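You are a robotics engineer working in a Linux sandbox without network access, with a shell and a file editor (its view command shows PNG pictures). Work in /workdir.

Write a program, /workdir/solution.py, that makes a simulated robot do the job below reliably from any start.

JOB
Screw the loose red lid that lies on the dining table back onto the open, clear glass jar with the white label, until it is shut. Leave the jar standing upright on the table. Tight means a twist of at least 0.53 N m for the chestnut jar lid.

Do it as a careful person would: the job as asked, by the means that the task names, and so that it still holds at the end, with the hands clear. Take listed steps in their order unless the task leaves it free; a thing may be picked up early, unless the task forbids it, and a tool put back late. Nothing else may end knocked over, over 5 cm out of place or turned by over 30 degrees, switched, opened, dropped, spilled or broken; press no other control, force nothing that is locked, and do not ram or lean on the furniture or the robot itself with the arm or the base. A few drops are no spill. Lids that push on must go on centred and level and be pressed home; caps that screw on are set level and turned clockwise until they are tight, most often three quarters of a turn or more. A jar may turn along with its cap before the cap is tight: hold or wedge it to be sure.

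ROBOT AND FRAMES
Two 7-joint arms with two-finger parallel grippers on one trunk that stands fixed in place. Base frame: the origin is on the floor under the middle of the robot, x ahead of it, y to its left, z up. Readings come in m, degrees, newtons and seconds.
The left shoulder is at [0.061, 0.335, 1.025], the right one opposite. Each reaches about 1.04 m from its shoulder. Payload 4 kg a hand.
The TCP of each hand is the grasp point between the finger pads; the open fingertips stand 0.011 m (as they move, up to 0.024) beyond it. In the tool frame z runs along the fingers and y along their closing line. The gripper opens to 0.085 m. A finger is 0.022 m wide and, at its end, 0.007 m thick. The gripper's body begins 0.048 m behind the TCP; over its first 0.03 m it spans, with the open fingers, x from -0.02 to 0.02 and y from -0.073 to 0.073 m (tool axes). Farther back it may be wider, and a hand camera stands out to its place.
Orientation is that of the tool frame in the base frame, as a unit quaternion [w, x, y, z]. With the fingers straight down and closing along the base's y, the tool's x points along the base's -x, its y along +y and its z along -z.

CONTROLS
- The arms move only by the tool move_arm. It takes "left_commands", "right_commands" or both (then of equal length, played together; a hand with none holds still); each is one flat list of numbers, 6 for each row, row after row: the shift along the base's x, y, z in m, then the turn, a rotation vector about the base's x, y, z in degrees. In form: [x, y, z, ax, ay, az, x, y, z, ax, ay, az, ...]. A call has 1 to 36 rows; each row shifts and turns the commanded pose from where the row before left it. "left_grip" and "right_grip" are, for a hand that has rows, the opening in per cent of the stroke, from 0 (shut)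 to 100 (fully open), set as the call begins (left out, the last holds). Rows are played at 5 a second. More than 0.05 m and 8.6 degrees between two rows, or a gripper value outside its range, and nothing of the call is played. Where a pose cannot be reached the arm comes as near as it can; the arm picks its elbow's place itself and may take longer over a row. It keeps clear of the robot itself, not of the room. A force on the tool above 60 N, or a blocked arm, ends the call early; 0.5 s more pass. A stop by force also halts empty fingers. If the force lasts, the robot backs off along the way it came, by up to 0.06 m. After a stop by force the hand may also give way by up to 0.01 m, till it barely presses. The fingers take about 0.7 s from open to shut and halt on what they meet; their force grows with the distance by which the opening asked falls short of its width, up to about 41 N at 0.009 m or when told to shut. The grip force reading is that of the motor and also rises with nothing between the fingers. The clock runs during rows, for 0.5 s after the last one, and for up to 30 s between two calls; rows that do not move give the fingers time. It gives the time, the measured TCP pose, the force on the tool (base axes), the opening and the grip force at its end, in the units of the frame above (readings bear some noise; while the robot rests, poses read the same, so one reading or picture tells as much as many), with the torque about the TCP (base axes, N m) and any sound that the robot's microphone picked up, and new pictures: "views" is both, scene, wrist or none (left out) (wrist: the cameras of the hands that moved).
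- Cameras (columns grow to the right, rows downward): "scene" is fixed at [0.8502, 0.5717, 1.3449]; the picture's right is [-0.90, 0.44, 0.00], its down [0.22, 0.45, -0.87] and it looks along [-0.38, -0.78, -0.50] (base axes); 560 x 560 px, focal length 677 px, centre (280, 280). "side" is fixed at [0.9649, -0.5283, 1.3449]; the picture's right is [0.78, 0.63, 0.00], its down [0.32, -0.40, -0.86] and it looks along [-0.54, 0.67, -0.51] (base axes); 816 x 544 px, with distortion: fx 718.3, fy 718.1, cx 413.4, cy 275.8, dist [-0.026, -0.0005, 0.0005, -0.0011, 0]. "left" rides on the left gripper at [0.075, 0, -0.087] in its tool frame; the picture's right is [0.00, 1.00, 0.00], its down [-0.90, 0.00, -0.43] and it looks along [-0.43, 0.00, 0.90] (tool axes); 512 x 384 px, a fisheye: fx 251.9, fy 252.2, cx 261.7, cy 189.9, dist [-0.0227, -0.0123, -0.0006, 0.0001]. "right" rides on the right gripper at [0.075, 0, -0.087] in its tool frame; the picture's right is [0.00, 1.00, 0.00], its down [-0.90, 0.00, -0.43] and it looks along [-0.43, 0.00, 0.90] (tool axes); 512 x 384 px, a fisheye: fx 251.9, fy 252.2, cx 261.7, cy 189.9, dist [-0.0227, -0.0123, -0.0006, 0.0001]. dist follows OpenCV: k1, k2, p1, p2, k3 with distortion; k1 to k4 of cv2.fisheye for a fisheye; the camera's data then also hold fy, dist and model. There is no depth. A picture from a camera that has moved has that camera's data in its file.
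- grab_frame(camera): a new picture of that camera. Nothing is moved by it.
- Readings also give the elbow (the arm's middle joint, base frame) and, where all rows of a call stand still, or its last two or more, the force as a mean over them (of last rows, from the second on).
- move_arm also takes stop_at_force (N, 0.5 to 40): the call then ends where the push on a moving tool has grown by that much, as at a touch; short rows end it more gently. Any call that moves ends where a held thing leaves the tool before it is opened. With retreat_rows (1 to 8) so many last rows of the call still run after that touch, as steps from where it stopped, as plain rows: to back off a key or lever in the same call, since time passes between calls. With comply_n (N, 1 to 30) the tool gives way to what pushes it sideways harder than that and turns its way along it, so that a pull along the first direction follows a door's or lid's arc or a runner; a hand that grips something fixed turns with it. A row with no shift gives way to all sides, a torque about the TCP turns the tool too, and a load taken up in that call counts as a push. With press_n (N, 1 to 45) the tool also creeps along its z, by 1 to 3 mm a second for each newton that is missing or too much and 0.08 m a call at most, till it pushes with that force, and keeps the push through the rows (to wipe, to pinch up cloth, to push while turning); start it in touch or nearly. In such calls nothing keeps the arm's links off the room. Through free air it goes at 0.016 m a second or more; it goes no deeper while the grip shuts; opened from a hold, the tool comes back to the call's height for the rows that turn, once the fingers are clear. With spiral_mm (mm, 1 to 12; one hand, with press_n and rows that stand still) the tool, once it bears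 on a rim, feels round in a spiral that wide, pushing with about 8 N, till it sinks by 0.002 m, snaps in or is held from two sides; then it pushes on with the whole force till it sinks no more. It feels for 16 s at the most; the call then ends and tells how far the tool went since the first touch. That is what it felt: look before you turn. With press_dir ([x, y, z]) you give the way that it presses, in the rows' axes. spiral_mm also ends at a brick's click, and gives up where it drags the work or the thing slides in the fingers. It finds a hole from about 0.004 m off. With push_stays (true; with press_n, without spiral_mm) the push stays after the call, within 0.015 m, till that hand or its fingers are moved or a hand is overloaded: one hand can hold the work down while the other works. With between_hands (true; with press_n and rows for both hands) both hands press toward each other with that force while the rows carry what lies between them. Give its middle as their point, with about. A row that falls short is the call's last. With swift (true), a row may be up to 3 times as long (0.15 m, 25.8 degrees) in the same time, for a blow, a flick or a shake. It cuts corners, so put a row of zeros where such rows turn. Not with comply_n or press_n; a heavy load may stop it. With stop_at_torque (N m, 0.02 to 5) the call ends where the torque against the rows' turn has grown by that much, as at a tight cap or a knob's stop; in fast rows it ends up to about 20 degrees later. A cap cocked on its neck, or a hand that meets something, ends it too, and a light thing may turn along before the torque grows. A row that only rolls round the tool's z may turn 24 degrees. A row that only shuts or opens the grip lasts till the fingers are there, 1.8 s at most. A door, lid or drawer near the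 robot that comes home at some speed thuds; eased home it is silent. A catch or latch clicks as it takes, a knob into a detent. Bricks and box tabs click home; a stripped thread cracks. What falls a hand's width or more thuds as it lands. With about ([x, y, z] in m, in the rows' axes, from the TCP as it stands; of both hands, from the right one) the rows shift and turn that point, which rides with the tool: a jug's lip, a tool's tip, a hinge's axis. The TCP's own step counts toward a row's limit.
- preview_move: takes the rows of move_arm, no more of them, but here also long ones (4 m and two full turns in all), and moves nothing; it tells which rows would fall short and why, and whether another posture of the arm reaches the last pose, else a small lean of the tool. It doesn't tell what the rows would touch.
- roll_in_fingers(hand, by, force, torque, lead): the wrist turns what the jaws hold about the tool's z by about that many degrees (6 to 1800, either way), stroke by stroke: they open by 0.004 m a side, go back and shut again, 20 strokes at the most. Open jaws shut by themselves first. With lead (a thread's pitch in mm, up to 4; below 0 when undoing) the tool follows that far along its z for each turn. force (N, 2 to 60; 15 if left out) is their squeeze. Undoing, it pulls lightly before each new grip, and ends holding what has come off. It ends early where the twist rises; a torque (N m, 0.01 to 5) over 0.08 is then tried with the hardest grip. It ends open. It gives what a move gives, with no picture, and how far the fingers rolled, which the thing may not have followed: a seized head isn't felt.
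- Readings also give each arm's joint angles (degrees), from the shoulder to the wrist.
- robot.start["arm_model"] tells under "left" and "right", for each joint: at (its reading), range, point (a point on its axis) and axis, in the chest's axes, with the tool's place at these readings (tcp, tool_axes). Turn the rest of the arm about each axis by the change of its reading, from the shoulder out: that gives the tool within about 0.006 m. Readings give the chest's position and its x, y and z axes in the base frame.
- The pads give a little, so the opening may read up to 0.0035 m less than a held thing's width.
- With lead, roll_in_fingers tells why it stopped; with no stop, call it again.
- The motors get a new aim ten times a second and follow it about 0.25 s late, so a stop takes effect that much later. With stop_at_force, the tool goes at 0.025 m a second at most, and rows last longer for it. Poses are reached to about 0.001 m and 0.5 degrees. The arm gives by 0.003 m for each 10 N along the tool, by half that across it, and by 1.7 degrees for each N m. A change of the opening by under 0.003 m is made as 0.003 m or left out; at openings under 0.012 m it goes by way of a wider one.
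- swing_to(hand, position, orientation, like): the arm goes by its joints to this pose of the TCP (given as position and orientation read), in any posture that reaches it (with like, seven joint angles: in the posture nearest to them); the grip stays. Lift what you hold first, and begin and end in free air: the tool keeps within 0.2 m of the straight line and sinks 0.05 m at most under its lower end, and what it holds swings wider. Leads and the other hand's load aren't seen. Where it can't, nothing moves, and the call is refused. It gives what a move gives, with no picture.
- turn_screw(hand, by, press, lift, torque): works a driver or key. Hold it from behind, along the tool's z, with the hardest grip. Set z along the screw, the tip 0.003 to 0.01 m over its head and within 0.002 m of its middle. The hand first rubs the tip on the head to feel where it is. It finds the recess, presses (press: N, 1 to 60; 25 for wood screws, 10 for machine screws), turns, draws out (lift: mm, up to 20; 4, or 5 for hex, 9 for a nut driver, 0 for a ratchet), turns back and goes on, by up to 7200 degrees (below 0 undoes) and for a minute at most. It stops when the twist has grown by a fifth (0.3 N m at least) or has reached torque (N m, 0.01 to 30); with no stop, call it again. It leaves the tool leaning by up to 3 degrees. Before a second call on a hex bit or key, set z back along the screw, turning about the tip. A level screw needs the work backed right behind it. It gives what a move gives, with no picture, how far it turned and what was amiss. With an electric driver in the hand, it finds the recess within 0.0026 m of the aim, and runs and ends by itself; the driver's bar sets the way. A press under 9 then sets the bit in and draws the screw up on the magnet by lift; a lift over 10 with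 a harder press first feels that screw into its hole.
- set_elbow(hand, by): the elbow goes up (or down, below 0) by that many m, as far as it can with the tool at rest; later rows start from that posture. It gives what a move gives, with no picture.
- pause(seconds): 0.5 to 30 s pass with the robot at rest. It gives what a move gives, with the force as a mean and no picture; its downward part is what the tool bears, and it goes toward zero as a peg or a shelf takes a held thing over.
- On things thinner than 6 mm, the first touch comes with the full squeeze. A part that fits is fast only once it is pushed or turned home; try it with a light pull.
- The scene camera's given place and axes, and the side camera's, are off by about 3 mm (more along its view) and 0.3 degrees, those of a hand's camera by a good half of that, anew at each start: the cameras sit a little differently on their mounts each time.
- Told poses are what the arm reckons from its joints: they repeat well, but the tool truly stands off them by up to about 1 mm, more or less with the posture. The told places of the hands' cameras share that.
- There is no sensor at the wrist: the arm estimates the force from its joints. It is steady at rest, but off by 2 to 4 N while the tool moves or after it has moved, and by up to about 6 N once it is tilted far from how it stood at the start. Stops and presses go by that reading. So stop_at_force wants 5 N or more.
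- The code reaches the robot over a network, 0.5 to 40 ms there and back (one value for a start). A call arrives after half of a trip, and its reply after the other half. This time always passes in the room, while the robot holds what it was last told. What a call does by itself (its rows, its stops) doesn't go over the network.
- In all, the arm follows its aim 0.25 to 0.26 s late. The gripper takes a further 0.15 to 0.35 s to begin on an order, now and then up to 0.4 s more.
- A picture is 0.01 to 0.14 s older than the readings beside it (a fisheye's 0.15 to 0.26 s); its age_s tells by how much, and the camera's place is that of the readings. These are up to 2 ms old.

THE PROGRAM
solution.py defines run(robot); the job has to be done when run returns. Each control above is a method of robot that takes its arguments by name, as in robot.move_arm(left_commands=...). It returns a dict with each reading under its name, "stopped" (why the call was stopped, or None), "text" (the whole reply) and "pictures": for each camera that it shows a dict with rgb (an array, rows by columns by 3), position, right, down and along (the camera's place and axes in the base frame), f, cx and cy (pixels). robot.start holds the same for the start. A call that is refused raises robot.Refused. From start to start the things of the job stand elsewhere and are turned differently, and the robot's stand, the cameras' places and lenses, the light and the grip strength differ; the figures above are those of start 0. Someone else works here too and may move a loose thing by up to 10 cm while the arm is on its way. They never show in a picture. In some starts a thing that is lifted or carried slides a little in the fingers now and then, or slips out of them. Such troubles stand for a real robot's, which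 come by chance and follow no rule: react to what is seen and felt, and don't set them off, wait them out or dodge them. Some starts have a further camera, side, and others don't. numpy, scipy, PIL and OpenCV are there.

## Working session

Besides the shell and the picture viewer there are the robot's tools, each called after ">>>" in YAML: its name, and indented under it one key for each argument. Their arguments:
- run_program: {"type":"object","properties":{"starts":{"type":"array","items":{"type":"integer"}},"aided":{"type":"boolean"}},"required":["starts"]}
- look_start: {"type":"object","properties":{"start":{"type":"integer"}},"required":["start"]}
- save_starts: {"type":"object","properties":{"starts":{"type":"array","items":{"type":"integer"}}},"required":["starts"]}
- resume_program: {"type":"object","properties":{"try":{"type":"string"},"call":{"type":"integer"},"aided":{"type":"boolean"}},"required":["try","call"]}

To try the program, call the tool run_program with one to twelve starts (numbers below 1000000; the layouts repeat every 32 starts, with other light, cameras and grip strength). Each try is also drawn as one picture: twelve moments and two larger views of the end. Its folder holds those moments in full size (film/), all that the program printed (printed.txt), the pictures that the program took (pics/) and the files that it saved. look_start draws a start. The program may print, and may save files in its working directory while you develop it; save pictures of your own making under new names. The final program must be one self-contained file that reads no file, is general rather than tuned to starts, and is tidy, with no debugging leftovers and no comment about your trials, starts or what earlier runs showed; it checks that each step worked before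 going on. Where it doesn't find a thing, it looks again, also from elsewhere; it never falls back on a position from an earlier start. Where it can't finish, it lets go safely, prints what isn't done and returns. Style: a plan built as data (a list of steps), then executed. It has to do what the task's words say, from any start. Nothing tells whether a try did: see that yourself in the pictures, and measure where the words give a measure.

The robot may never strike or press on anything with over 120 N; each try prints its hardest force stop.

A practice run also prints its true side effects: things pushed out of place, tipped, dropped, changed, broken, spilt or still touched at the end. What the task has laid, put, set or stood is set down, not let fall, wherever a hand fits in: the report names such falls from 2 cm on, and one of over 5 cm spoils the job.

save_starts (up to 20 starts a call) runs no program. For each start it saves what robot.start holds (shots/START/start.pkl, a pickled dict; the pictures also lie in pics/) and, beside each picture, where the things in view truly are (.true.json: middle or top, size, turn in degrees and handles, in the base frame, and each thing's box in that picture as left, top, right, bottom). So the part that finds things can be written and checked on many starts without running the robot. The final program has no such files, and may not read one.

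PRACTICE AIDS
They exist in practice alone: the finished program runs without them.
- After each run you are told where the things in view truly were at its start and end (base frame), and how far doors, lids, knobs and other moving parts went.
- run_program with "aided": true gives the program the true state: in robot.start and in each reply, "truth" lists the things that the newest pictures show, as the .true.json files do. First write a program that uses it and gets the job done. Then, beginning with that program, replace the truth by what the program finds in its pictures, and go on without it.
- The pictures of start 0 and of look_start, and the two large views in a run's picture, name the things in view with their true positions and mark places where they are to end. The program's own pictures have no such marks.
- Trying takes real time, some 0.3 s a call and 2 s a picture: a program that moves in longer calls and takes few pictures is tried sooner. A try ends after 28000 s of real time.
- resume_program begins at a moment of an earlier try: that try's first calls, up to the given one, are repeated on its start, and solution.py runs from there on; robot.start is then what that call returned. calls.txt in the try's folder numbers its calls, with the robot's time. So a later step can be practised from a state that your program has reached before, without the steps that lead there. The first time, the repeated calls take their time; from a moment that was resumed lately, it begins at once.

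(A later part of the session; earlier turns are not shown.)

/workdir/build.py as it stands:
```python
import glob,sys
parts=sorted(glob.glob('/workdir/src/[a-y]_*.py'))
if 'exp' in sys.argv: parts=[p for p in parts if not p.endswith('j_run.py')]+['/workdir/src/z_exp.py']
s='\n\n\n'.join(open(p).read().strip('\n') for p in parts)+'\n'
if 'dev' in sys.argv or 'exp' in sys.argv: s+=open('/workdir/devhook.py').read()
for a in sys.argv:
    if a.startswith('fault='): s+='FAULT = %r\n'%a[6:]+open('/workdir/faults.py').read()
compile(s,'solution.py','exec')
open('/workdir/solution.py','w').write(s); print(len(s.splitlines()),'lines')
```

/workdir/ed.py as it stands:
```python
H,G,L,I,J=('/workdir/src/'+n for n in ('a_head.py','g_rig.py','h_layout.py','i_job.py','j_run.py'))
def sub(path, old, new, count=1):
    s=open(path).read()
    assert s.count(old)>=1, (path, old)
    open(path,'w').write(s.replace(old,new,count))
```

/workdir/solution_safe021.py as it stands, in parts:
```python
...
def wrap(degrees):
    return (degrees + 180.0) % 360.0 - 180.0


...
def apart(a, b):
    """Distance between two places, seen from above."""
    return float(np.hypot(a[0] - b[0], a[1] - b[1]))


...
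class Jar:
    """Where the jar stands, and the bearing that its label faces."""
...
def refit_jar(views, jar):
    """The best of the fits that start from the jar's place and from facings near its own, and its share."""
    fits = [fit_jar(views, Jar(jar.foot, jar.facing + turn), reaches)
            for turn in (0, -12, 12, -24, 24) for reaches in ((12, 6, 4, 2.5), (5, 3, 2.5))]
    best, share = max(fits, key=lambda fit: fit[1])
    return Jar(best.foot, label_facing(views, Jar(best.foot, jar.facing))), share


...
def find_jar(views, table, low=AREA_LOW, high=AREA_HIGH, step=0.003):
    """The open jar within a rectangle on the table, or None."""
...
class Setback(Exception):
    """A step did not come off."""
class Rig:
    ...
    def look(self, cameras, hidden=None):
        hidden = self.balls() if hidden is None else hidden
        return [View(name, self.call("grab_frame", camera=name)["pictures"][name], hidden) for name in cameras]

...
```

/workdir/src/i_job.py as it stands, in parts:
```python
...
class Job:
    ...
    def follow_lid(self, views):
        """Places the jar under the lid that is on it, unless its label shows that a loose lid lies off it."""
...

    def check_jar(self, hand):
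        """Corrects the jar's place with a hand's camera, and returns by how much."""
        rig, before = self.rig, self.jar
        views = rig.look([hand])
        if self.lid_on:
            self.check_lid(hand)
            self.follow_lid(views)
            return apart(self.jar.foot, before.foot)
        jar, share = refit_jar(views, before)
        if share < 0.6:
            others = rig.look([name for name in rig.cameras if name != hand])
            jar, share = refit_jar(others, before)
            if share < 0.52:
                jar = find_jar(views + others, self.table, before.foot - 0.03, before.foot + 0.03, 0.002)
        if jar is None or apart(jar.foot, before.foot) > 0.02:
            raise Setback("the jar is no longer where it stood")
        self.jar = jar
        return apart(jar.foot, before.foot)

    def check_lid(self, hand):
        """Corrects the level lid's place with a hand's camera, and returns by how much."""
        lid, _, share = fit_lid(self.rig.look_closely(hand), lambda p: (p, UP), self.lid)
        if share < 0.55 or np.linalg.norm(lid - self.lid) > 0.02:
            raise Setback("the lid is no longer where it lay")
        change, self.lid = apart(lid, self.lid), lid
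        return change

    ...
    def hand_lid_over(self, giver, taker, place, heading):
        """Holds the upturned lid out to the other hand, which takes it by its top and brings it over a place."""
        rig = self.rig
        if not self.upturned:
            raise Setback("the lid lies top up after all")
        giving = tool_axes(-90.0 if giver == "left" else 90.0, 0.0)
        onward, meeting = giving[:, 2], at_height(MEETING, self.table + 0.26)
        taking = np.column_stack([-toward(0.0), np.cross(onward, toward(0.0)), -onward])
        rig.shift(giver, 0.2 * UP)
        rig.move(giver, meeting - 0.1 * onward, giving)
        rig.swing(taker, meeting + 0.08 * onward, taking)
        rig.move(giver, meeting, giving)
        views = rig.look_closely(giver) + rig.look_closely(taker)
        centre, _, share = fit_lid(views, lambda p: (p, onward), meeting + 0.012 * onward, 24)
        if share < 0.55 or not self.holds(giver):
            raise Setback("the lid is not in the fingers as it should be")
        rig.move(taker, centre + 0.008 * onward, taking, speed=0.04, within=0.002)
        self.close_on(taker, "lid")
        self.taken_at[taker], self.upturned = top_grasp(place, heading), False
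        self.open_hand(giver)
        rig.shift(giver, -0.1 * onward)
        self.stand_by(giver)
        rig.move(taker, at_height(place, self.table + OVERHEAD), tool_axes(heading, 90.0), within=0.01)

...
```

```bash
cd /workdir; f=runs/025_start2/log.txt; n=$(grep -n "^> hand_lid_over" $f | head -1 | cut -d: -f1); sed -n "$((n)),$((n+26))p" $f | cut -c1-250 | sed 's/F\[.*\] w/w/; s/jar \[[^|]*|//'; echo;  n=$(grep -n "^> return_jar" $f | head -1 | cut -d: -f1); grep "^= check_jar" $f | head -3 | cut -c1-80; sed -n "$((n-3)),\$p" $f | grep -v "grab_\|check_lid" | cut -c1-250 | sed 's/F\[.*\] w/w/; s/| jar lid.*//' | head -60
```

```text
> hand_lid_over left right [0.55   0.145  0.7655] 44.38692793786744
  #147 t212.7 move_   d[  0.   0. 200.   0.   0.   0.] n9 l p[0.729  0.161  0.9687] hd30.6 pt90.0 rl0.1 w0.0705    jar lid [0.73, 0.161, 0.957] y-39 t180
  #148 t217.7 move_   d[-39.  -61.   40.6 -51.9 -91.2 -91. ] n20 l p[0.69   0.0991 1.0105] hd269.9 pt0.1 rl-0.1 w0.0699    jar lid [0.69, 0.087, 1.011] y-180 t90
  #149 t223.1 swing   r p[ 0.6903 -0.0802  1.0096] hd0.0 pt-90.0 rl57.3 w0.0853 q[ -6.  65.  -2.  62.  95. -93.  37.]    jar lid [0.69, 0.088, 1.011] y-180 t90
  #150 t224.2 move_   d[-0.3  0.2 -0.3 -0.  -0.   0.2] n3 r p[ 0.6903 -0.0799  1.0097] hd0.0 pt-90.0 rl57.3 w0.0853    jar lid [0.69, 0.088, 1.011] y-180 t90
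  #151 t225.9 move_   d[  0.1 -99.2  -1.3  -0.1   0.    0.1] n6 l p[ 0.6901 -0.0002  1.0093] hd-89.8 pt-0.1 rl0.1 w0.0697    jar lid [0.69, -0.012, 1.01] y-180 t90
  #152 t225.9 grab_ {'camera': 'left'}     jar lid [0.69, -0.012, 1.01] y-180 t90
  #153 t225.9 grab_ {'camera': 'right'}     jar lid [0.69, -0.012, 1.01] y-180 t90
  #154 t228.5 move_   d[-0.8 56.2 -1.9  0.   0.  -0.5] n10 r p[ 0.6887 -0.0238  1.0078] hd90.0 pt0.0 rl57.3 w0.0853    jar lid [0.69, -0.012, 1.01] y-180 t90
  #155 t230.4 move_ {'right_grip': 0}  d[0. 0. 0. 0. 0. 0.] n1 r p[ 0.6888 -0.0243  1.0087] hd-0.1 pt-89.9 rl57.3 w0.0705    jar lid [0.691, -0.011, 1.009] y-180 t90
  #156 t231.5 move_ {'left_grip': 100}  d[0. 0. 0. 0. 0. 0.] n1 l p[ 0.6897 -0.0001  1.0098] hd-89.8 pt0.0 rl0.0 w0.0848    jar lid [0.69, -0.011, 1.007] y-180 t89
  #157 t233.2 move_   d[ -0. 100.   0.   0.   0.   0.] n6 l p[0.6901 0.1    1.0091] hd-89.8 pt0.0 rl0.0 w0.0848    jar lid [0.69, -0.011, 1.007] y-180 t89
> stand_by left
  #158 t239.6 swing   l p[0.4408 0.1625 1.0099] hd-24.3 pt48.6 rl-0.1 w0.0848 q[ 15.  -4.  -7. 134. -10.   9.  10.]    jar lid [0.69, -0.011, 1.007] y-174 t89
  #159 t240.7 move_   d[-0.5 -0.5 -0.6 -0.   0.1 -0. ] n3 l p[0.4401 0.1613 1.009 ] hd-24.4 pt48.7 rl-0.1 w0.0848    jar lid [0.69, -0.011, 1.007] y-174 t89
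  #160 t246.2 move_   d[-138.7  169.1  -68.   -41.2  101.4 -101. ] n21 r p[0.5499 0.145  0.9385] hd44.6 pt90.2 rl-0.3 w0.0705    jar lid [0.549, 0.144, 0.926] y36 t6
> lay_lid_down right [0.55   0.145  0.7655]
> set_down right
  #161 t247.8 move_   d[   0.1    0.  -148.9   -0.1   -0.4   -0.2] n7 r p[0.5506 0.1452 0.8259] hd44.0 pt90.1 rl-0.0 w0.0041 STOP stopped in row 4 (right hand): the held thing left the tool; the commanded pose i
!! set_down the right hand was stopped: stopped in row 4 (right hand): the held thing left the tool; the commanded pose is now the measured one
!! lay_lid_down the right hand was stopped: stopped in row 4 (right hand): the held thing left the tool; the commanded pose is now the measured one
> let_go
> set_down right
  #162 t249.5 move_ {'right_grip': 100}  d[0. 0. 0. 0. 0. 0.] n1 r p[0.5505 0.1453 0.8259] hd44.0 pt90.3 rl0.0 w0.0848    jar lid [0.544, 0.131, 0.757] y53 t0
> stand_by right
  #163 t251.2 move_   d[ 0.   0.  93.4  0.   0.   0. ] n6 r p[0.5503 0.1451 0.9198] hd44.0 pt90.3 rl0.0 w0.0848    jar lid [0.544, 0.131, 0.757] y53 t0
  #164 t256.9 swing   r p[ 0.4437 -0.0949  1.0095] hd32.2 pt42.2 rl0.2 w0.0848 q[ 30.   1.  -0. 136.  14.  -4. -13.]    jar lid [0.544, 0.131, 0.757] y53 t0

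= check_jar 0.010127537455484387 jar [ 0.7655 -0.0833  0.7493] -27 lid [0.7306 0
= check_jar 0.002030632634971871 jar [ 0.7637 -0.0842  0.7493] -26 lid [0.7306 0
= check_jar 0.0014868014887603578 jar [0.6865 0.0553 0.7493] -14 lid [0.7306 0.1
= check_jar 0.00013849074480068547 jar [0.6844 0.0542 0.7493] -17 lid [0.6844 0.0542 0.847 ] axis 
> return_jar right
> take_jar right 48.508065454916064
> approach_jar right 48.508065454916064
  #269 t404.1 move_   d[-3.7  3.1  0.2  0.   0.1 -3.6] n3 r p[ 0.6358 -0.0008  0.8096] hd48.6 pt10.0 rl0.1 w0.0848   jar [0.684, 0.052, 0.8] y162 t0 
= check_jar 0.00036305118553276355 jar [0.6844 0.0538 0.7493] -18 lid [0.6844 0.0538 0.8469] axis 
  #272 t406.5 move_   d[ 48.6  54.6 -13.3   0.1   0.1  -0.1] n9 r p[0.6839 0.0535 0.7964] hd48.3 pt9.9 rl-0.0 w0.0848   jar [0.684, 0.052, 0.8] y162 t0 
  #273 t408.3 move_ {'right_grip': 0}  d[0. 0. 0. 0. 0. 0.] n1 r p[0.6838 0.0535 0.7966] hd48.2 pt10.0 rl-0.4 w0.0667   jar [0.683, 0.052, 0.8] y162 t0 
> move_jar right [ 0.7637 -0.0842  0.7493] 39.62103393208635
> carry right jar [ 0.0793 -0.138   0.    ] -8.66721970035212
  #274 t409.5 move_   d[ 0.  0. 12.  0.  0.  0.] n3 r p[0.6842 0.0535 0.8085] hd48.1 pt9.9 rl-0.4 w0.0667   jar [0.684, 0.052, 0.812] y162 t0 
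  #275 t412.4 move_   d[  78.9 -138.     0.1   -0.1   -0.    -8.6] n12 r p[ 0.7629 -0.0844  0.8082] hd39.7 pt10.0 rl-0.3 w0.0664   jar [0.761, -0.086, 0.809] y153 t3 
  #276 t413.9 move_ {'stop_at_force': 10}  d[  0.    0.  -11.6   0.    0.    0. ] n5 r p[ 0.7636 -0.0844  0.8012] hd39.7 pt10.2 rl-0.2 w0.0664   jar [0.762, -0.086, 0.802] y153 t3 
  #277 t416.1 move_ {'right_grip': 100}  d[0. 0. 0. 0. 0. 0.] n1 r p[ 0.7635 -0.0843  0.8012] hd39.7 pt10.2 rl-0.2 w0.0848   jar [0.763, -0.085, 0.8] y153 t0 
> approach_jar right 39.62103393208635
  #278 t418.0 move_   d[-56.7 -47.    8.2   0.   -0.3  -0.1] n7 r p[ 0.7066 -0.1309  0.8051] hd39.7 pt9.8 rl-0.3 w0.0848   jar [0.763, -0.085, 0.8] y153 t0 
  #279 t419.1 move_   d[ 0.2 -0.4  4.3 -0.3 -0.  -0. ] n3 r p[ 0.707  -0.1317  0.809 ] hd39.6 pt10.1 rl0.4 w0.0848   jar [0.763, -0.085, 0.8] y153 t0 
= check_jar 0.0024203452714221395 jar [ 0.7643 -0.0818  0.7493] -1 lid [ 0.7643 -0.0818  0.8463] axis 
> take_jar right 63.840845754563944
> approach_jar right 63.840845754563944
  #282 t421.3 move_   d[ 24.8 -16.4   0.4   0.3   0.3  24.2] n8 r p[ 0.7318 -0.148   0.8099] hd63.7 pt10.1 rl-0.1 w0.0848   jar [0.763, -0.085, 0.8] y153 t0 
= check_jar 0.0009850697970300371 jar [ 0.7636 -0.0825  0.7493] -1 lid [ 0.7636 -0.0825  0.8471] axis 
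  #285 t423.7 move_   d[ 31.8  65.5 -13.6   0.1  -0.1   0.1] n9 r p[ 0.7627 -0.0821  0.7963] hd63.8 pt10.1 rl-0.1 w0.0848   jar [0.763, -0.085, 0.8] y153 t0 
  #286 t425.4 move_ {'right_grip': 0}  d[0. 0. 0. 0. 0. 0.] n1 r p[ 0.7628 -0.0823  0.7965] hd63.8 pt10.0 rl-0.0 w0.0716   jar [0.762, -0.084, 0.8] y153 t0 
> move_jar right [ 0.7637 -0.0842  0.7493] 39.62103393208635
> carry right jar [ 0.0001 -0.0017  0.    ] -24.176488291288962
  #287 t426.5 move_   d[ 0.  0. 12.  0.  0.  0.] n3 r p[ 0.7627 -0.0826  0.8092] hd63.7 pt10.0 rl-0.0 w0.0716   jar [0.762, -0.085, 0.8] y153 t0 
  #288 t428.6 move_   d[  0.2  -1.4  -0.7   0.    0.  -24. ] n8 r p[ 0.7631 -0.0835  0.8093] hd39.6 pt10.0 rl0.0 w0.0716   jar [0.761, -0.085, 0.8] y129 t0 
  #289 t429.9 move_ {'stop_at_force': 10}  d[  0.    0.  -12.8   0.    0.    0. ] n6 r p[ 0.763  -0.0834  0.8092] hd39.7 pt9.7 rl0.0 w0.0716 STOP stopped in row 4 (right hand): the force on the tool changed by a
  #290 t431.2 move_ {'stop_at_force': 10}  d[  0.    0.  -12.7   0.    0.    0. ] n6 r p[ 0.7629 -0.0834  0.8092] hd39.7 pt9.7 rl0.0 w0.0716 STOP stopped in row 4 (right hand): the force on the tool changed by a
  #291 t432.3 move_ {'right_grip': 100}  d[0. 0. 0. 0. 0. 0.] n1 r p[ 0.7628 -0.0834  0.8091] hd39.7 pt9.7 rl0.0 w0.0848   jar [0.761, -0.085, 0.8] y129 t0 
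> approach_jar right 39.62103393208635
  #292 t434.2 move_   d[-56.  -47.9   0.3  -0.2   0.3  -0.1] n7 r p[ 0.707  -0.1315  0.8095] hd39.6 pt10.4 rl-0.2 w0.0848   jar [0.761, -0.085, 0.8] y129 t0 
= check_jar 0.0027945958900779514 jar [ 0.7625 -0.0817  0.7493] -51 lid [ 0.7625 -0.0817  0.8464] axis 
!! return_jar the jar does not stand as it first did
> let_go
> set_down left
  #295 t435.1 move_ {'left_grip': 100}  d[0. 0. 0. 0. 0. 0.] n1 l p[0.4426 0.1655 1.0089] hd-23.7 pt48.4 rl0.1 w0.0853   jar [0.761, -0.085, 0.8] y129 t0 
> stand_by left
  #296 t436.6 swing   l p[0.4711 0.0904 1.009 ] hd-30.6 pt41.9 rl-0.1 w0.0853 q[ 25.   4.  -5. 133.   0.  -5.   1.]   jar [0.761, -0.085, 0.8] y129 t0 
  #297 t437.7 move_   d[-0.3  0.3  0.3 -0.1 -0.1 -0. ] n3 l p[0.4709 0.0905 1.0091] hd-30.5 pt41.8 rl-0.0 w0.0853   jar [0.761, -0.085, 0.8] y129 t0 
> set_down right
  #298 t438.4 move_ {'right_grip': 100}  d[0. 0. 0. 0. 0. 0.] n1 r p[ 0.7072 -0.1314  0.8095] hd39.7 pt10.4 rl-0.1 w0.0848   jar [0.761, -0.085, 0.8] y129 t0 
> stand_by right
  #299 t440.3 move_   d[  0.    0.  109.8   0.    0.    0. ] n7 r p[ 0.7062 -0.1317  0.9191] hd39.7 pt10.5 rl-0.2 w0.0848   jar [0.761, -0.085, 0.8] y129 t0 
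  #300 t443.5 swing   r p[ 0.4993 -0.1764  1.0098] hd19.8 pt42.1 rl-0.0 w0.0848 q[ 12.   3.  -7. 134.   9.  -4.  -8.]   jar [0.761, -0.085, 0.8] y129 t0 
  #301 t444.6 move_   d[-0.2 -0.3 -0.5 -0.   0.   0. ] n3 r p[ 0.4987 -0.1768  1.0088] hd19.8 pt42.1 rl-0.0 w0.0848   jar [0.761, -0.085, 0.8] y129 t0 
> survey
  #302 t445.4 swing   r p[ 0.4987 -0.1768  1.0088] hd19.8 pt42.1 rl-0.0 w0.0848 q[ 12.   3.  -7. 134.   8.  -5.  -7.]   jar [0.761, -0.085, 0.8] y129 t0 
  #303 t446.5 move_   d[ 0.4  0.1  0.5 -0.   0.   0. ] n3 r p[ 0.4989 -0.1769  1.0098] hd19.8 pt42.1 rl-0.0 w0.0848   jar [0.761, -0.085, 0.8] y129 t0 
  #304 t448.1 swing   l p[0.5216 0.0606 1.0096] hd-30.6 pt32.4 rl-0.0 w0.0853 q[ 26.  13.  -4. 132.  -0. -23.   1.]   jar [0.761, -0.085, 0.8] y129 t0 
  #305 t449.3 move_   d[-0.2  0.2 -0.3 -0.1 -0.2 -0. ] n3 l p[0.5211 0.0608 1.0091] hd-30.5 pt31.9 rl0.0 w0.0853   jar [0.761, -0.085, 0.8] y129 t0 
= recognise True jar [ 0.7564 -0.0845  0.7493] -51 lid [ 0.7564 -0.0845  0.8521] axis 
> approach_jar right 19.786365126906052
  #310 t452.1 move_   d[127.3  45.  -70.7   2.4  -6.7  -0. ] n8 r p[ 0.6266 -0.1318  0.9393] hd19.8 pt35.3 rl0.1 w0.0848   jar [0.761, -0.085, 0.8] y129 t0 
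  #311 t454.3 move_   d[   0.1    0.6 -118.6    8.7  -23.7    0. ] n7 r p[ 0.6268 -0.1308  0.8205] hd19.8 pt9.8 rl0.1 w0.0848   jar [0.761, -0.085, 0.8] y129 t0 
= check_jar 0.006650377944483534 jar [ 0.7628 -0.0826  0.7493] -51 lid [ 0.7628 -0.0826  0.8469] axis 
  #314 t456.3 move_   d[ 66.5  23.2 -11.1   0.    0.2   0. ] n7 r p[ 0.6933 -0.1078  0.8099] hd19.8 pt9.8 rl0.1 w0.0848   jar [0.761, -0.085, 0.8] y129 t0 
= check_jar 0.00012454091904740087 jar [ 0.7628 -0.0827  0.7493] -25 lid [ 0.7628 -0.0827  0.8463] axis 
> return_jar right
```

```bash
cd /workdir; python3 - <<'E'
from ed import *
s=open(I).read()
a=s.index('    def check_jar'); b=s.index('    def check_lid')
s=s[:a]+'''    def check_jar(self, hand):
        """Corrects the jar's place with a hand's camera, the others helping in doubt, and returns by how much."""
        rig, before = self.rig, self.jar
        views, others = rig.look([hand]), [name for name in rig.cameras if name != hand]
        if self.lid_on:
            self.check_lid(hand)
            self.follow_lid(views)
        else:
            jar, share = refit_jar(views, before)
            if share < 0.6:
                views += rig.look(others)
                jar, share = refit_jar(views[1:], before)
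            if share < 0.52:
                jar = find_jar(views, self.table, before.foot - 0.03, before.foot + 0.03, 0.002)
            if jar is None or apart(jar.foot, before.foot) > 0.02:
                raise Setback("the jar is no longer where it stood")
            self.jar = jar
        if abs(wrap(self.jar.facing - before.facing)) > 8:
            fits = [refit_jar([view], Jar(self.jar.foot, before.facing)) for view in rig.look(others)]
            votes = np.array([before.facing, self.jar.facing] + [jar.facing for jar, share in fits if share > 0.6])
            self.jar = Jar(self.jar.foot, wrap(before.facing + np.median(wrap(votes - before.facing))))
        return apart(self.jar.foot, before.foot)

'''+s[b:]
open(I,'w').write(s)
sub(I,'centre + 0.008 * onward','centre + 0.005 * onward')
E
python3 build.py dev fault=offset4
```

```text
1415 lines
```

>>> run_program:
  starts: [2,12,30]
  aided: true

```text
start 2: the program ran to its end; ended at 219 s after 148 calls; force stops 0; side effects: none; picture: runs/026_start2/film.png
truly, at the start (base frame, m): chestnut jar middle [0.761, -0.086, 0.8], turned 151.0 degrees; chestnut jar lid middle [0.742, 0.036, 0.757], turned -45.0 degrees
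truly, at the end (base frame, m): chestnut jar middle [0.762, -0.086, 0.8], turned 155.0 degrees; chestnut jar lid middle [0.762, -0.086, 0.846], turned 46.0 degrees
truly, parts that move: cartridge lock lever slides from 0 (shut) to 24 (open) mm: 0 at the start, 0 to 0 on the way, 0 at the end; table stove knob turns from 0 (shut) to 140 (open) degrees: 0 at the start, 0 to 0 on the way, 0 at the end; cartridge cover turns from 0 (shut) to 110 (open) degrees: -0 at the start, -0 to -0 on the way, -0 at the end
Done: the lid is tight and the jar stands in its place.

start 12: the program ran to its end; ended at 246 s after 161 calls; force stops 0; side effects: none; picture: runs/026_start12/film.png
truly, at the start (base frame, m): chestnut jar middle [0.917, -0.13, 0.8], turned 166.0 degrees; chestnut jar lid middle [0.707, 0.071, 0.757], turned -45.0 degrees
truly, at the end (base frame, m): chestnut jar middle [0.914, -0.131, 0.8], turned 167.0 degrees; chestnut jar lid middle [0.914, -0.131, 0.846], turned 23.0 degrees
truly, parts that move: cartridge lock lever slides from 0 (shut) to 24 (open) mm: 0 at the start, 0 to 0 on the way, 0 at the end; table stove knob turns from 0 (shut) to 140 (open) degrees: 0 at the start, 0 to 0 on the way, 0 at the end; cartridge cover turns from 0 (shut) to 110 (open) degrees: -0 at the start, -0 to -0 on the way, -0 at the end
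Done: the lid is tight and the jar stands in its place.

start 30: the program ran to its end; ended at 262 s after 181 calls; force stops 0; side effects: none; picture: runs/026_start30/film.png
truly, at the start (base frame, m): chestnut jar middle [0.616, -0.35, 0.8], turned -64.0 degrees; chestnut jar lid middle [0.55, 0.05, 0.757], turned -90.0 degrees; cartridge lock lever middle [0.781, 0.077, 0.808], slid to 0.0 (shut 0.0, open 0.024); table stove knob middle [0.786, 0.01, 0.798], turned to 0.0 degrees (shut 0.0, open 140.0); side dish middle [0.74, -0.13, 0.762], turned -90.0 degrees; soup bowl middle [0.76, -0.44, 0.781], turned -90.0 degrees; noodle pot middle [0.93, 0.177, 0.902], turned -90.0 degrees
truly, at the end (base frame, m): chestnut jar middle [0.616, -0.347, 0.8], turned -62.0 degrees; chestnut jar lid middle [0.616, -0.347, 0.846], turned -109.0 degrees; soup bowl middle [0.76, -0.44, 0.781], turned -90.0 degrees; brass bowl middle [0.77, -0.28, 0.778], turned -90.0 degrees; side dish middle [0.74, -0.13, 0.762], turned -90.0 degrees; lid middle [0.89, -0.27, 0.893], turned -90.0 degrees
truly, parts that move: cartridge lock lever slides from 0 (shut) to 24 (open) mm: 0 at the start, 0 to 0 on the way, 0 at the end; table stove knob turns from 0 (shut) to 140 (open) degrees: 0 at the start, 0 to 0 on the way, 0 at the end; cartridge cover turns from 0 (shut) to 110 (open) degrees: -0 at the start, -0 to -0 on the way, -0 at the end
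Done: the lid is tight and the jar stands in its place.
```

```bash
cd /workdir; python3 sm.py 026; python3 build.py dev fault=undo
```

```text
12 tab0.7498 mv sits F 0.1076 off[ 0.0021 -0. 0.10 sits T 0.1004 off[ 0.0004 -0.0002  sits T 0.1004 off[ 0.0005 -0.0002  c0.1003 0.01 -0.01 0.12 1.11 h0.0970 t273.9 mv home d3mm 1°
2 tab0.7495 mv sits F 0.1067 off[0.0008 0.0001 0. sits T 0.0994 off[-0.0004 -0.0005  sits T 0.0995 off[-0.0004 -0.0005  c0.1000 -0.07 0.21 0.06 1.01 h0.0965 t266.8 mv home d1mm 4°
30 tab0.7499 sits F 0.1063 off[ 0.0012 -0.0014  sits T 0.0988 off[0.0004 0.0005 0. sits T 0.0986 off[0.0004 0.0005 0. c0.0998 0.08 0.14 0.12 1.04 h0.0966 t303.9 mv home d3mm 1°
1415 lines
```

>>> run_program:
  starts: [12,3]
  aided: true

```text
start 12: the program ran to its end; ended at 354 s after 224 calls; force stops 0; side effects: none; picture: runs/027_start12/film.png
truly, at the start (base frame, m): chestnut jar middle [0.917, -0.13, 0.8], turned 166.0 degrees; chestnut jar lid middle [0.707, 0.071, 0.757], turned -45.0 degrees
truly, at the end (base frame, m): chestnut jar middle [0.915, -0.131, 0.8], turned 167.0 degrees; chestnut jar lid middle [0.915, -0.131, 0.846], turned 34.0 degrees
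truly, parts that move: cartridge lock lever slides from 0 (shut) to 24 (open) mm: 0 at the start, 0 to 0 on the way, 0 at the end; table stove knob turns from 0 (shut) to 140 (open) degrees: 0 at the start, 0 to 0 on the way, 0 at the end; cartridge cover turns from 0 (shut) to 110 (open) degrees: -0 at the start, -0 to -0 on the way, -0 at the end
Setback - screw the lid tight: injected
Done: the lid is tight and the jar stands in its place.

start 3: the program ran to its end; ended at 392 s after 259 calls; force stops 0; side effects: none; picture: runs/027_start3/film.png
truly, at the start (base frame, m): chestnut jar middle [0.974, -0.065, 0.8], turned -178.0 degrees
truly, at the end (base frame, m): chestnut jar middle [0.97, -0.013, 0.8], turned 179.0 degrees
truly, parts that move: cartridge lock lever slides from 0 (shut) to 24 (open) mm: 0 at the start, 0 to 0 on the way, 0 at the end; table stove knob turns from 0 (shut) to 140 (open) degrees: 0 at the start, 0 to 0 on the way, 0 at the end; cartridge cover turns from 0 (shut) to 110 (open) degrees: -0 at the start, -0 to -0 on the way, -0 at the end
Setback - take the jar: the jar is no longer where it stood
Setback - screw the lid tight: injected
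Done: the lid is tight and the jar stands in its place.
```

```bash
cd /workdir; python3 sm.py 027; python3 build.py dev fault=tilt6
```

```text
12 tab0.7498 mv sits T 0.0994 off[-0.0003 -0.0003  c0.1002 0.06 0.16 sits T 0.1015 off[-0.0008 -0.0002  c0.0998 -0.17 0.05 -0.04 1.11 h0.0964 t265.0 mv home d2mm 1°
3 tab0.7496 !!check_jar mv sits T 0.0991 off[-0.0001 -0.0006  c0.0992 -0.04 0.09 sits T 0.0994 off[-0.0001 -0.0003  c0.0996 0.05 -0.07 0.09 1.16 h0.0968 t279.7 mv home d5mm -4°
1415 lines
```

>>> run_program:
  starts: [12,3]
  aided: true

```text
start 12: the program ran to its end; ended at 247 s after 157 calls; force stops 0; side effects: none; picture: runs/028_start12/film.png
truly, at the start (base frame, m): chestnut jar middle [0.917, -0.13, 0.8], turned 166.0 degrees; chestnut jar lid middle [0.707, 0.071, 0.757], turned -45.0 degrees
truly, at the end (base frame, m): chestnut jar middle [0.916, -0.13, 0.8], turned 166.0 degrees; chestnut jar lid middle [0.916, -0.13, 0.846], turned -13.0 degrees
truly, parts that move: cartridge lock lever slides from 0 (shut) to 24 (open) mm: 0 at the start, 0 to 0 on the way, 0 at the end; table stove knob turns from 0 (shut) to 140 (open) degrees: 0 at the start, 0 to 0 on the way, 0 at the end; cartridge cover turns from 0 (shut) to 110 (open) degrees: -0 at the start, -0 to -0 on the way, -0 at the end
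Done: the lid is tight and the jar stands in its place.

start 3: the program ran to its end; ended at 253 s after 173 calls; force stops 0; side effects: none; picture: runs/028_start3/film.png
truly, at the start (base frame, m): chestnut jar middle [0.974, -0.065, 0.8], turned -178.0 degrees
truly, at the end (base frame, m): chestnut jar middle [0.926, -0.087, 0.8], turned -173.0 degrees
truly, parts that move: cartridge lock lever slides from 0 (shut) to 24 (open) mm: 0 at the start, 0 to 0 on the way, 0 at the end; table stove knob turns from 0 (shut) to 140 (open) degrees: 0 at the start, 0 to 0 on the way, 0 at the end; cartridge cover turns from 0 (shut) to 110 (open) degrees: -0 at the start, -0 to -0 on the way, -0 at the end
Setback - take the jar: the jar is no longer where it stood
Done: the lid is tight and the jar stands in its place.
```

```bash
cd /workdir; python3 sm.py 028; python3 build.py
```

```text
12 tab0.7497 mv sits F 0.1020 off[ 0.0008 -0.0002  c0.0995 0.12 0.13 0.07 1.06 h0.0963 t280.4 mv home d1mm 0°
3 tab0.7496 !!check_jar mv sits F 0.1012 off[0.0029 0.0014 0. c0.0995 0.09 0.05 0.08 1.11 h0.0965 t273.9 mv home d4mm 0°
1323 lines
```

```bash
cd /workdir; cp solution.py solution_cand028.py; python3 build.py dev fault=drop_way
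```

```text
1415 lines
```

>>> run_program:
  starts: [30,1003,13,24,1]
  aided: true

```text
start 30: the program ran to its end; ended at 472 s after 323 calls; force stops 0; side effects: none; picture: runs/029_start30/film.png
truly, at the start (base frame, m): chestnut jar middle [0.616, -0.35, 0.8], turned -64.0 degrees; chestnut jar lid middle [0.55, 0.05, 0.757], turned -90.0 degrees; cartridge lock lever middle [0.781, 0.077, 0.808], slid to 0.0 (shut 0.0, open 0.024); table stove knob middle [0.786, 0.01, 0.798], turned to 0.0 degrees (shut 0.0, open 140.0); side dish middle [0.74, -0.13, 0.762], turned -90.0 degrees; soup bowl middle [0.76, -0.44, 0.781], turned -90.0 degrees; noodle pot middle [0.93, 0.177, 0.902], turned -90.0 degrees
truly, at the end (base frame, m): chestnut jar middle [0.657, -0.391, 0.8], turned -61.0 degrees; chestnut jar lid middle [0.657, -0.391, 0.846], turned 37.0 degrees; soup bowl middle [0.76, -0.44, 0.781], turned -90.0 degrees; brass bowl middle [0.77, -0.28, 0.778], turned -90.0 degrees; side dish middle [0.74, -0.13, 0.762], turned -90.0 degrees; lid middle [0.89, -0.27, 0.893], turned -90.0 degrees
truly, parts that move: cartridge lock lever slides from 0 (shut) to 24 (open) mm: 0 at the start, 0 to 0 on the way, 0 at the end; table stove knob turns from 0 (shut) to 140 (open) degrees: 0 at the start, 0 to 0 on the way, 0 at the end; cartridge cover turns from 0 (shut) to 110 (open) degrees: -0 at the start, -0 to -0 on the way, -0 at the end
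Setback - hold the jar: the jar is no longer where it stood
Setback - set the lid on the jar: the lid is not in the fingers as it should be
Setback - set the lid on the jar: the lid lies top down
Done: the lid is tight and the jar stands in its place.

start 1003: the program ran to its end; ended at 304 s after 224 calls; force stops 0; side effects: none; picture: runs/029_start1003/film.png
truly, at the start (base frame, m): chestnut jar middle [0.492, -0.528, 0.8], turned 141.0 degrees; chestnut jar lid middle [0.5, -0.4, 0.757], turned -90.0 degrees; cartridge lock lever middle [0.731, -0.373, 0.808], slid to 0.0 (shut 0.0, open 0.024); noodle pot middle [0.88, -0.273, 0.902], turned -90.0 degrees; side dish middle [0.69, -0.58, 0.762], turned -90.0 degrees; table stove knob middle [0.735, -0.44, 0.798], turned to 0.0 degrees (shut 0.0, open 140.0)
truly, at the end (base frame, m): chestnut jar middle [0.498, -0.484, 0.8], turned 138.0 degrees; chestnut jar lid middle [0.498, -0.484, 0.846], turned -48.0 degrees; table stove knob middle [0.735, -0.44, 0.798], turned to 0.0 degrees (shut 0.0, open 140.0); cartridge lock lever middle [0.731, -0.373, 0.808], slid to 0.0 (shut 0.0, open 0.024); side dish middle [0.69, -0.58, 0.762], turned -90.0 degrees; brass bowl middle [0.72, -0.73, 0.778], turned -90.0 degrees
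truly, parts that move: cartridge lock lever slides from 0 (shut) to 24 (open) mm: 0 at the start, 0 to 0 on the way, 0 at the end; table stove knob turns from 0 (shut) to 140 (open) degrees: 0 at the start, 0 to 0 on the way, 0 at the end; cartridge cover turns from 0 (shut) to 110 (open) degrees: -0 at the start, -0 to -0 on the way, -0 at the end
Setback - hold the jar: the jar is no longer where it stood
Setback - set the lid on the jar: the lid is not in the fingers as it should be
Done: the lid is tight and the jar stands in its place.

start 13: the program ran to its end; ended at 367 s after 253 calls; force stops 0; side effects: none; picture: runs/029_start13/film.png
truly, at the start (base frame, m): chestnut jar middle [0.884, -0.258, 0.8], turned 62.0 degrees
truly, at the end (base frame, m): chestnut jar middle [0.949, -0.294, 0.8], turned 52.0 degrees; chestnut jar lid middle [0.949, -0.294, 0.846], turned 42.0 degrees
truly, parts that move: cartridge lock lever slides from 0 (shut) to 24 (open) mm: 0 at the start, 0 to 0 on the way, 0 at the end; table stove knob turns from 0 (shut) to 140 (open) degrees: 0 at the start, 0 to 0 on the way, 0 at the end; cartridge cover turns from 0 (shut) to 110 (open) degrees: -0 at the start, -0 to -0 on the way, -0 at the end
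Setback - take the jar: the jar is no longer where it stood
Setback - set the lid on the jar: the lid is not in the fingers as it should be
Done: the lid is tight and the jar stands in its place.

start 24: the program ran to its end; ended at 304 s after 202 calls; force stops 0; side effects: none; picture: runs/029_start24/film.png
truly, at the start (base frame, m): chestnut jar middle [0.856, -0.294, 0.8], turned -120.0 degrees; chestnut jar lid middle [0.672, 0.036, 0.757], turned -45.0 degrees
truly, at the end (base frame, m): chestnut jar middle [0.858, -0.291, 0.8], turned -115.0 degrees; chestnut jar lid middle [0.858, -0.291, 0.846], turned 12.0 degrees; cartridge lock lever middle [0.816, 0.218, 0.808], slid to 0.0 (shut 0.0, open 0.024)
truly, parts that move: cartridge lock lever slides from 0 (shut) to 24 (open) mm: 0 at the start, 0 to 0 on the way, 0 at the end; table stove knob turns from 0 (shut) to 140 (open) degrees: 0 at the start, 0 to 0 on the way, 0 at the end; cartridge cover turns from 0 (shut) to 110 (open) degrees: -0 at the start, -0 to -0 on the way, -0 at the end
Setback - set the lid on the jar: the lid is not in the fingers as it should be
Done: the lid is tight and the jar stands in its place.

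start 1: the program ran to its end; ended at 296 s after 201 calls; force stops 0; side effects: none; picture: runs/029_start1/film.png
truly, at the start (base frame, m): chestnut jar middle [0.831, 0.093, 0.8], turned 61.0 degrees
truly, at the end (base frame, m): chestnut jar middle [0.83, 0.092, 0.8], turned 60.0 degrees; chestnut jar lid middle [0.83, 0.092, 0.846], turned 13.0 degrees; cartridge lock lever middle [0.851, 0.254, 0.808], slid to 0.0 (shut 0.0, open 0.024)
truly, parts that move: cartridge lock lever slides from 0 (shut) to 24 (open) mm: 0 at the start, 0 to 0 on the way, 0 at the end; table stove knob turns from 0 (shut) to 140 (open) degrees: 0 at the start, 0 to 0 on the way, 0 at the end; cartridge cover turns from 0 (shut) to 110 (open) degrees: -0 at the start, -0 to -0 on the way, -0 at the end
Setback - set the lid on the jar: the lid is not in the fingers as it should be
Done: the lid is tight and the jar stands in its place.
```

```bash
cd /workdir; python3 build.py dev fault=drop_at5
```

```text
1415 lines
```

>>> run_program:
  starts: [9,14,27]
  aided: true

```text
start 9: the program ran to its end; ended at 307 s after 249 calls; force stops 0; side effects: nut jar was pushed out of place; picture: runs/030_start9/film.png
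truly, at the start (base frame, m): chestnut jar middle [0.962, -0.25, 0.8], turned 67.0 degrees; chestnut jar lid middle [0.707, 0.071, 0.757], turned -45.0 degrees
truly, at the end (base frame, m): chestnut jar middle [0.688, 0.057, 0.8], turned 99.0 degrees; chestnut jar lid middle [0.693, 0.062, 0.851], turned -44.0 degrees
truly, parts that move: cartridge lock lever slides from 0 (shut) to 24 (open) mm: 0 at the start, 0 to 0 on the way, 0 at the end; table stove knob turns from 0 (shut) to 140 (open) degrees: 0 at the start, 0 to 0 on the way, 0 at the end; cartridge cover turns from 0 (shut) to 110 (open) degrees: -0 at the start, -0 to -0 on the way, -0 at the end
Setback - set the lid on the jar: the lid is not in the fingers as it should be
Setback - take the jar: the lid is no longer where it lay
Setback - take the jar: the lid is no longer where it lay
Setback - take the jar: the lid is no longer where it lay
Setback - take the jar: the lid is no longer where it lay
Setback - take the jar: the lid is no longer where it lay
Setback - take the jar: the lid is no longer where it lay
Setback - take the jar: the lid is no longer where it lay
Setback - take the jar: the lid is no longer where it lay
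Setback - take the jar: the lid is no longer where it lay
Not done: the lid is not screwed tight.

start 14: the program ran to its end; ended at 299 s after 251 calls; force stops 0; side effects: none; picture: runs/030_start14/film.png
truly, at the start (base frame, m): chestnut jar middle [0.738, -0.05, 0.8], turned 158.0 degrees; chestnut jar lid middle [0.672, 0.106, 0.757], turned -45.0 degrees
truly, at the end (base frame, m): chestnut jar middle [0.685, 0.056, 0.8], turned 178.0 degrees; chestnut jar lid middle [0.689, 0.061, 0.851], turned -86.0 degrees; cartridge lock lever middle [0.816, 0.289, 0.808], slid to 0.0 (shut 0.0, open 0.024)
truly, parts that move: cartridge lock lever slides from 0 (shut) to 24 (open) mm: 0 at the start, 0 to 0 on the way, 0 at the end; table stove knob turns from 0 (shut) to 140 (open) degrees: 0 at the start, 0 to 0 on the way, 0 at the end; cartridge cover turns from 0 (shut) to 110 (open) degrees: -0 at the start, -0 to -0 on the way, -0 at the end
Setback - take the jar: the jar is no longer where it stood
Setback - set the lid on the jar: the lid is not in the fingers as it should be
Setback - hold the jar: the lid is no longer where it lay
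Setback - hold the jar: the lid is no longer where it lay
Setback - hold the jar: the lid is no longer where it lay
Setback - hold the jar: the lid is no longer where it lay
Setback - hold the jar: the lid is no longer where it lay
Setback - hold the jar: the lid is no longer where it lay
Setback - hold the jar: the lid is no longer where it lay
Setback - hold the jar: the lid is no longer where it lay
Not done: the lid is not screwed tight.

start 27: the program ran to its end; ended at 307 s after 248 calls; force stops 0; side effects: nut jar was pushed out of place; picture: runs/030_start27/film.png
truly, at the start (base frame, m): chestnut jar middle [0.924, -0.088, 0.8], turned 40.0 degrees; chestnut jar lid middle [0.672, 0.106, 0.757], turned -45.0 degrees
truly, at the end (base frame, m): chestnut jar middle [0.682, 0.054, 0.8], turned 56.0 degrees; chestnut jar lid middle [0.682, 0.06, 0.852], turned 92.0 degrees; cartridge lock lever middle [0.816, 0.289, 0.808], slid to 0.0 (shut 0.0, open 0.024)
truly, parts that move: cartridge lock lever slides from 0 (shut) to 24 (open) mm: 0 at the start, 0 to 0 on the way, 0 at the end; table stove knob turns from 0 (shut) to 140 (open) degrees: 0 at the start, 0 to 0 on the way, 0 at the end; cartridge cover turns from 0 (shut) to 110 (open) degrees: -0 at the start, -0 to -0 on the way, -0 at the end
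Setback - set the lid on the jar: the lid is not in the fingers as it should be
Setback - hold the jar: the lid is no longer where it lay
Setback - hold the jar: the lid is no longer where it lay
Setback - hold the jar: the lid is no longer where it lay
Setback - hold the jar: the lid is no longer where it lay
Setback - hold the jar: the lid is no longer where it lay
Setback - hold the jar: the lid is no longer where it lay
Setback - hold the jar: the lid is no longer where it lay
Setback - hold the jar: the lid is no longer where it lay
Setback - hold the jar: the lid is no longer where it lay
Not done: the lid is not screwed tight.
```

```bash
cd /workdir; python3 build.py dev fault=drop_at35
```

```text
1415 lines
```

>>> run_program:
  starts: [16,21,11,0]
  aided: true

```text
start 16: the program ran to its end; ended at 292 s after 239 calls; force stops 0; side effects: nut jar/cap tipped; picture: runs/031_start16/film.png
truly, at the start (base frame, m): chestnut jar middle [0.827, 0.036, 0.8], turned -115.0 degrees; chestnut jar lid middle [0.742, 0.106, 0.757], turned -45.0 degrees
truly, at the end (base frame, m): chestnut jar middle [0.699, 0.102, 0.8], turned -105.0 degrees; chestnut jar lid middle [0.744, 0.219, 0.757], turned -37.0 degrees
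truly, parts that move: cartridge lock lever slides from 0 (shut) to 24 (open) mm: 0 at the start, 0 to 0 on the way, 0 at the end; table stove knob turns from 0 (shut) to 140 (open) degrees: 0 at the start, 0 to 0 on the way, 0 at the end; cartridge cover turns from 0 (shut) to 110 (open) degrees: -0 at the start, -0 to -0 on the way, -0 at the end
Setback - set the lid on the jar: the lid is not in the fingers as it should be
Setback - set the lid on the jar: the lid lies top down
Setback - there is no place to lay the lid down
Setback - there is no place to lay the lid down
Setback - there is no place to lay the lid down
Setback - there is no place to lay the lid down
Setback - there is no place to lay the lid down
Setback - there is no place to lay the lid down
Setback - there is no place to lay the lid down
Setback - there is no place to lay the lid down
Not done: the lid is not screwed tight.

start 21: the program ran to its end; ended at 292 s after 240 calls; force stops 0; side effects: nut jar/cap tipped; nut jar was pushed out of place; picture: runs/031_start21/film.png
truly, at the start (base frame, m): chestnut jar middle [0.89, -0.159, 0.8], turned -150.0 degrees; chestnut jar lid middle [0.742, 0.106, 0.757], turned -45.0 degrees
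truly, at the end (base frame, m): chestnut jar middle [0.698, 0.084, 0.8], turned -125.0 degrees; chestnut jar lid middle [0.742, 0.193, 0.757], turned -57.0 degrees
truly, parts that move: cartridge lock lever slides from 0 (shut) to 24 (open) mm: 0 at the start, 0 to 0 on the way, 0 at the end; table stove knob turns from 0 (shut) to 140 (open) degrees: 0 at the start, 0 to 0 on the way, 0 at the end; cartridge cover turns from 0 (shut) to 110 (open) degrees: -0 at the start, -0 to -0 on the way, -0 at the end
Setback - set the lid on the jar: the lid is not in the fingers as it should be
Setback - set the lid on the jar: the lid lies top down
Setback - there is no place to lay the lid down
Setback - there is no place to lay the lid down
Setback - there is no place to lay the lid down
Setback - there is no place to lay the lid down
Setback - there is no place to lay the lid down
Setback - there is no place to lay the lid down
Setback - there is no place to lay the lid down
Setback - there is no place to lay the lid down
Not done: the lid is not screwed tight.

start 11: the program ran to its end; ended at 478 s after 321 calls; force stops 0; side effects: none; picture: runs/031_start11/film.png
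truly, at the start (base frame, m): chestnut jar middle [0.492, -0.528, 0.8], turned 141.0 degrees; chestnut jar lid middle [0.5, -0.4, 0.757], turned -90.0 degrees; side dish middle [0.69, -0.58, 0.762], turned -90.0 degrees; table stove knob middle [0.735, -0.44, 0.798], turned to 0.0 degrees (shut 0.0, open 140.0); cartridge lock lever middle [0.731, -0.373, 0.808], slid to 0.0 (shut 0.0, open 0.024)
truly, at the end (base frame, m): chestnut jar middle [0.491, -0.528, 0.8], turned 139.0 degrees; chestnut jar lid middle [0.491, -0.528, 0.846], turned -61.0 degrees; side dish middle [0.69, -0.58, 0.762], turned -90.0 degrees; table stove knob middle [0.735, -0.44, 0.798], turned to 0.0 degrees (shut 0.0, open 140.0); cartridge lock lever middle [0.731, -0.373, 0.808], slid to 0.0 (shut 0.0, open 0.024); brass bowl middle [0.72, -0.73, 0.778], turned -90.0 degrees
truly, parts that move: table stove knob turns from 0 (shut) to 140 (open) degrees: 0 at the start, 0 to 0 on the way, 0 at the end; cartridge lock lever slides from 0 (shut) to 24 (open) mm: 0 at the start, 0 to 0 on the way, 0 at the end; cartridge cover turns from 0 (shut) to 110 (open) degrees: -0 at the start, -0 to -0 on the way, -0 at the end
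Setback - set the lid on the jar: the lid is not in the fingers as it should be
Setback - set the lid on the jar: the lid lies top down
Setback - hand the lid over: the right hand was stopped: stopped in row 18 (right hand): the held thing left the tool; the commanded pose is now the measured one
Setback - put the lid aside: the right hand was stopped: stopped in row 26 (right hand): the held thing left the tool; the commanded pose is now the measured one
Setback - lay the lid down: the left hand was stopped: stopped in row 4 (left hand): the held thing left the tool; the commanded pose is now the measured one
Done: the lid is tight and the jar stands in its place.

start 0: the program ran to its end; ended at 441 s after 291 calls; force stops 0; side effects: none; picture: runs/031_start0/film.png
truly, at the start (base frame, m): chestnut jar middle [0.765, -0.018, 0.8], turned -121.0 degrees; chestnut jar lid middle [0.707, 0.071, 0.757], turned -45.0 degrees
truly, at the end (base frame, m): chestnut jar middle [0.763, -0.022, 0.8], turned -122.0 degrees; chestnut jar lid middle [0.763, -0.022, 0.846], turned 42.0 degrees
truly, parts that move: cartridge lock lever slides from 0 (shut) to 24 (open) mm: 0 at the start, 0 to 0 on the way, 0 at the end; table stove knob turns from 0 (shut) to 140 (open) degrees: 0 at the start, 0 to 0 on the way, 0 at the end; cartridge cover turns from 0 (shut) to 110 (open) degrees: -0 at the start, -0 to -0 on the way, -0 at the end
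Setback - set the lid on the jar: the lid is not in the fingers as it should be
Setback - set the lid on the jar: the lid lies top down
Done: the lid is tight and the jar stands in its place.
```

```bash
cd /workdir; python3 build.py; python3 sm.py 030; python3 sm.py 031
```

```text
1323 lines
14 tab0.7497 !!check_jar mv !!check_held_lid home d177mm 14°
27 tab0.7499 mv !!check_held_lid home d280mm 16°
9 tab0.7499 mv !!check_held_lid home d411mm 32°
0 tab0.7507 mv !!check_held_lid mv !!seat_lid mv sits T 0.0998 off[-0.0003 -0.0007  c0.1000 -0.31 0.21 0.11 1.05 h0.0971 t266.3 mv home d4mm 0°
11 tab0.7498 !!check_held_lid STOP#142 !!hand_lid_over STOP#166 !!carry STOP#204 !!set_down sits T 0.0991 off[0.0001 0.0006 0. c0.0995 -0.13 -0.17 -0.01 1.11 h0.0963 t268.7 home d1mm -2°
16 tab0.7498 mv !!check_held_lid home d144mm 9°
21 tab0.7492 mv !!check_held_lid home d310mm 25°
```

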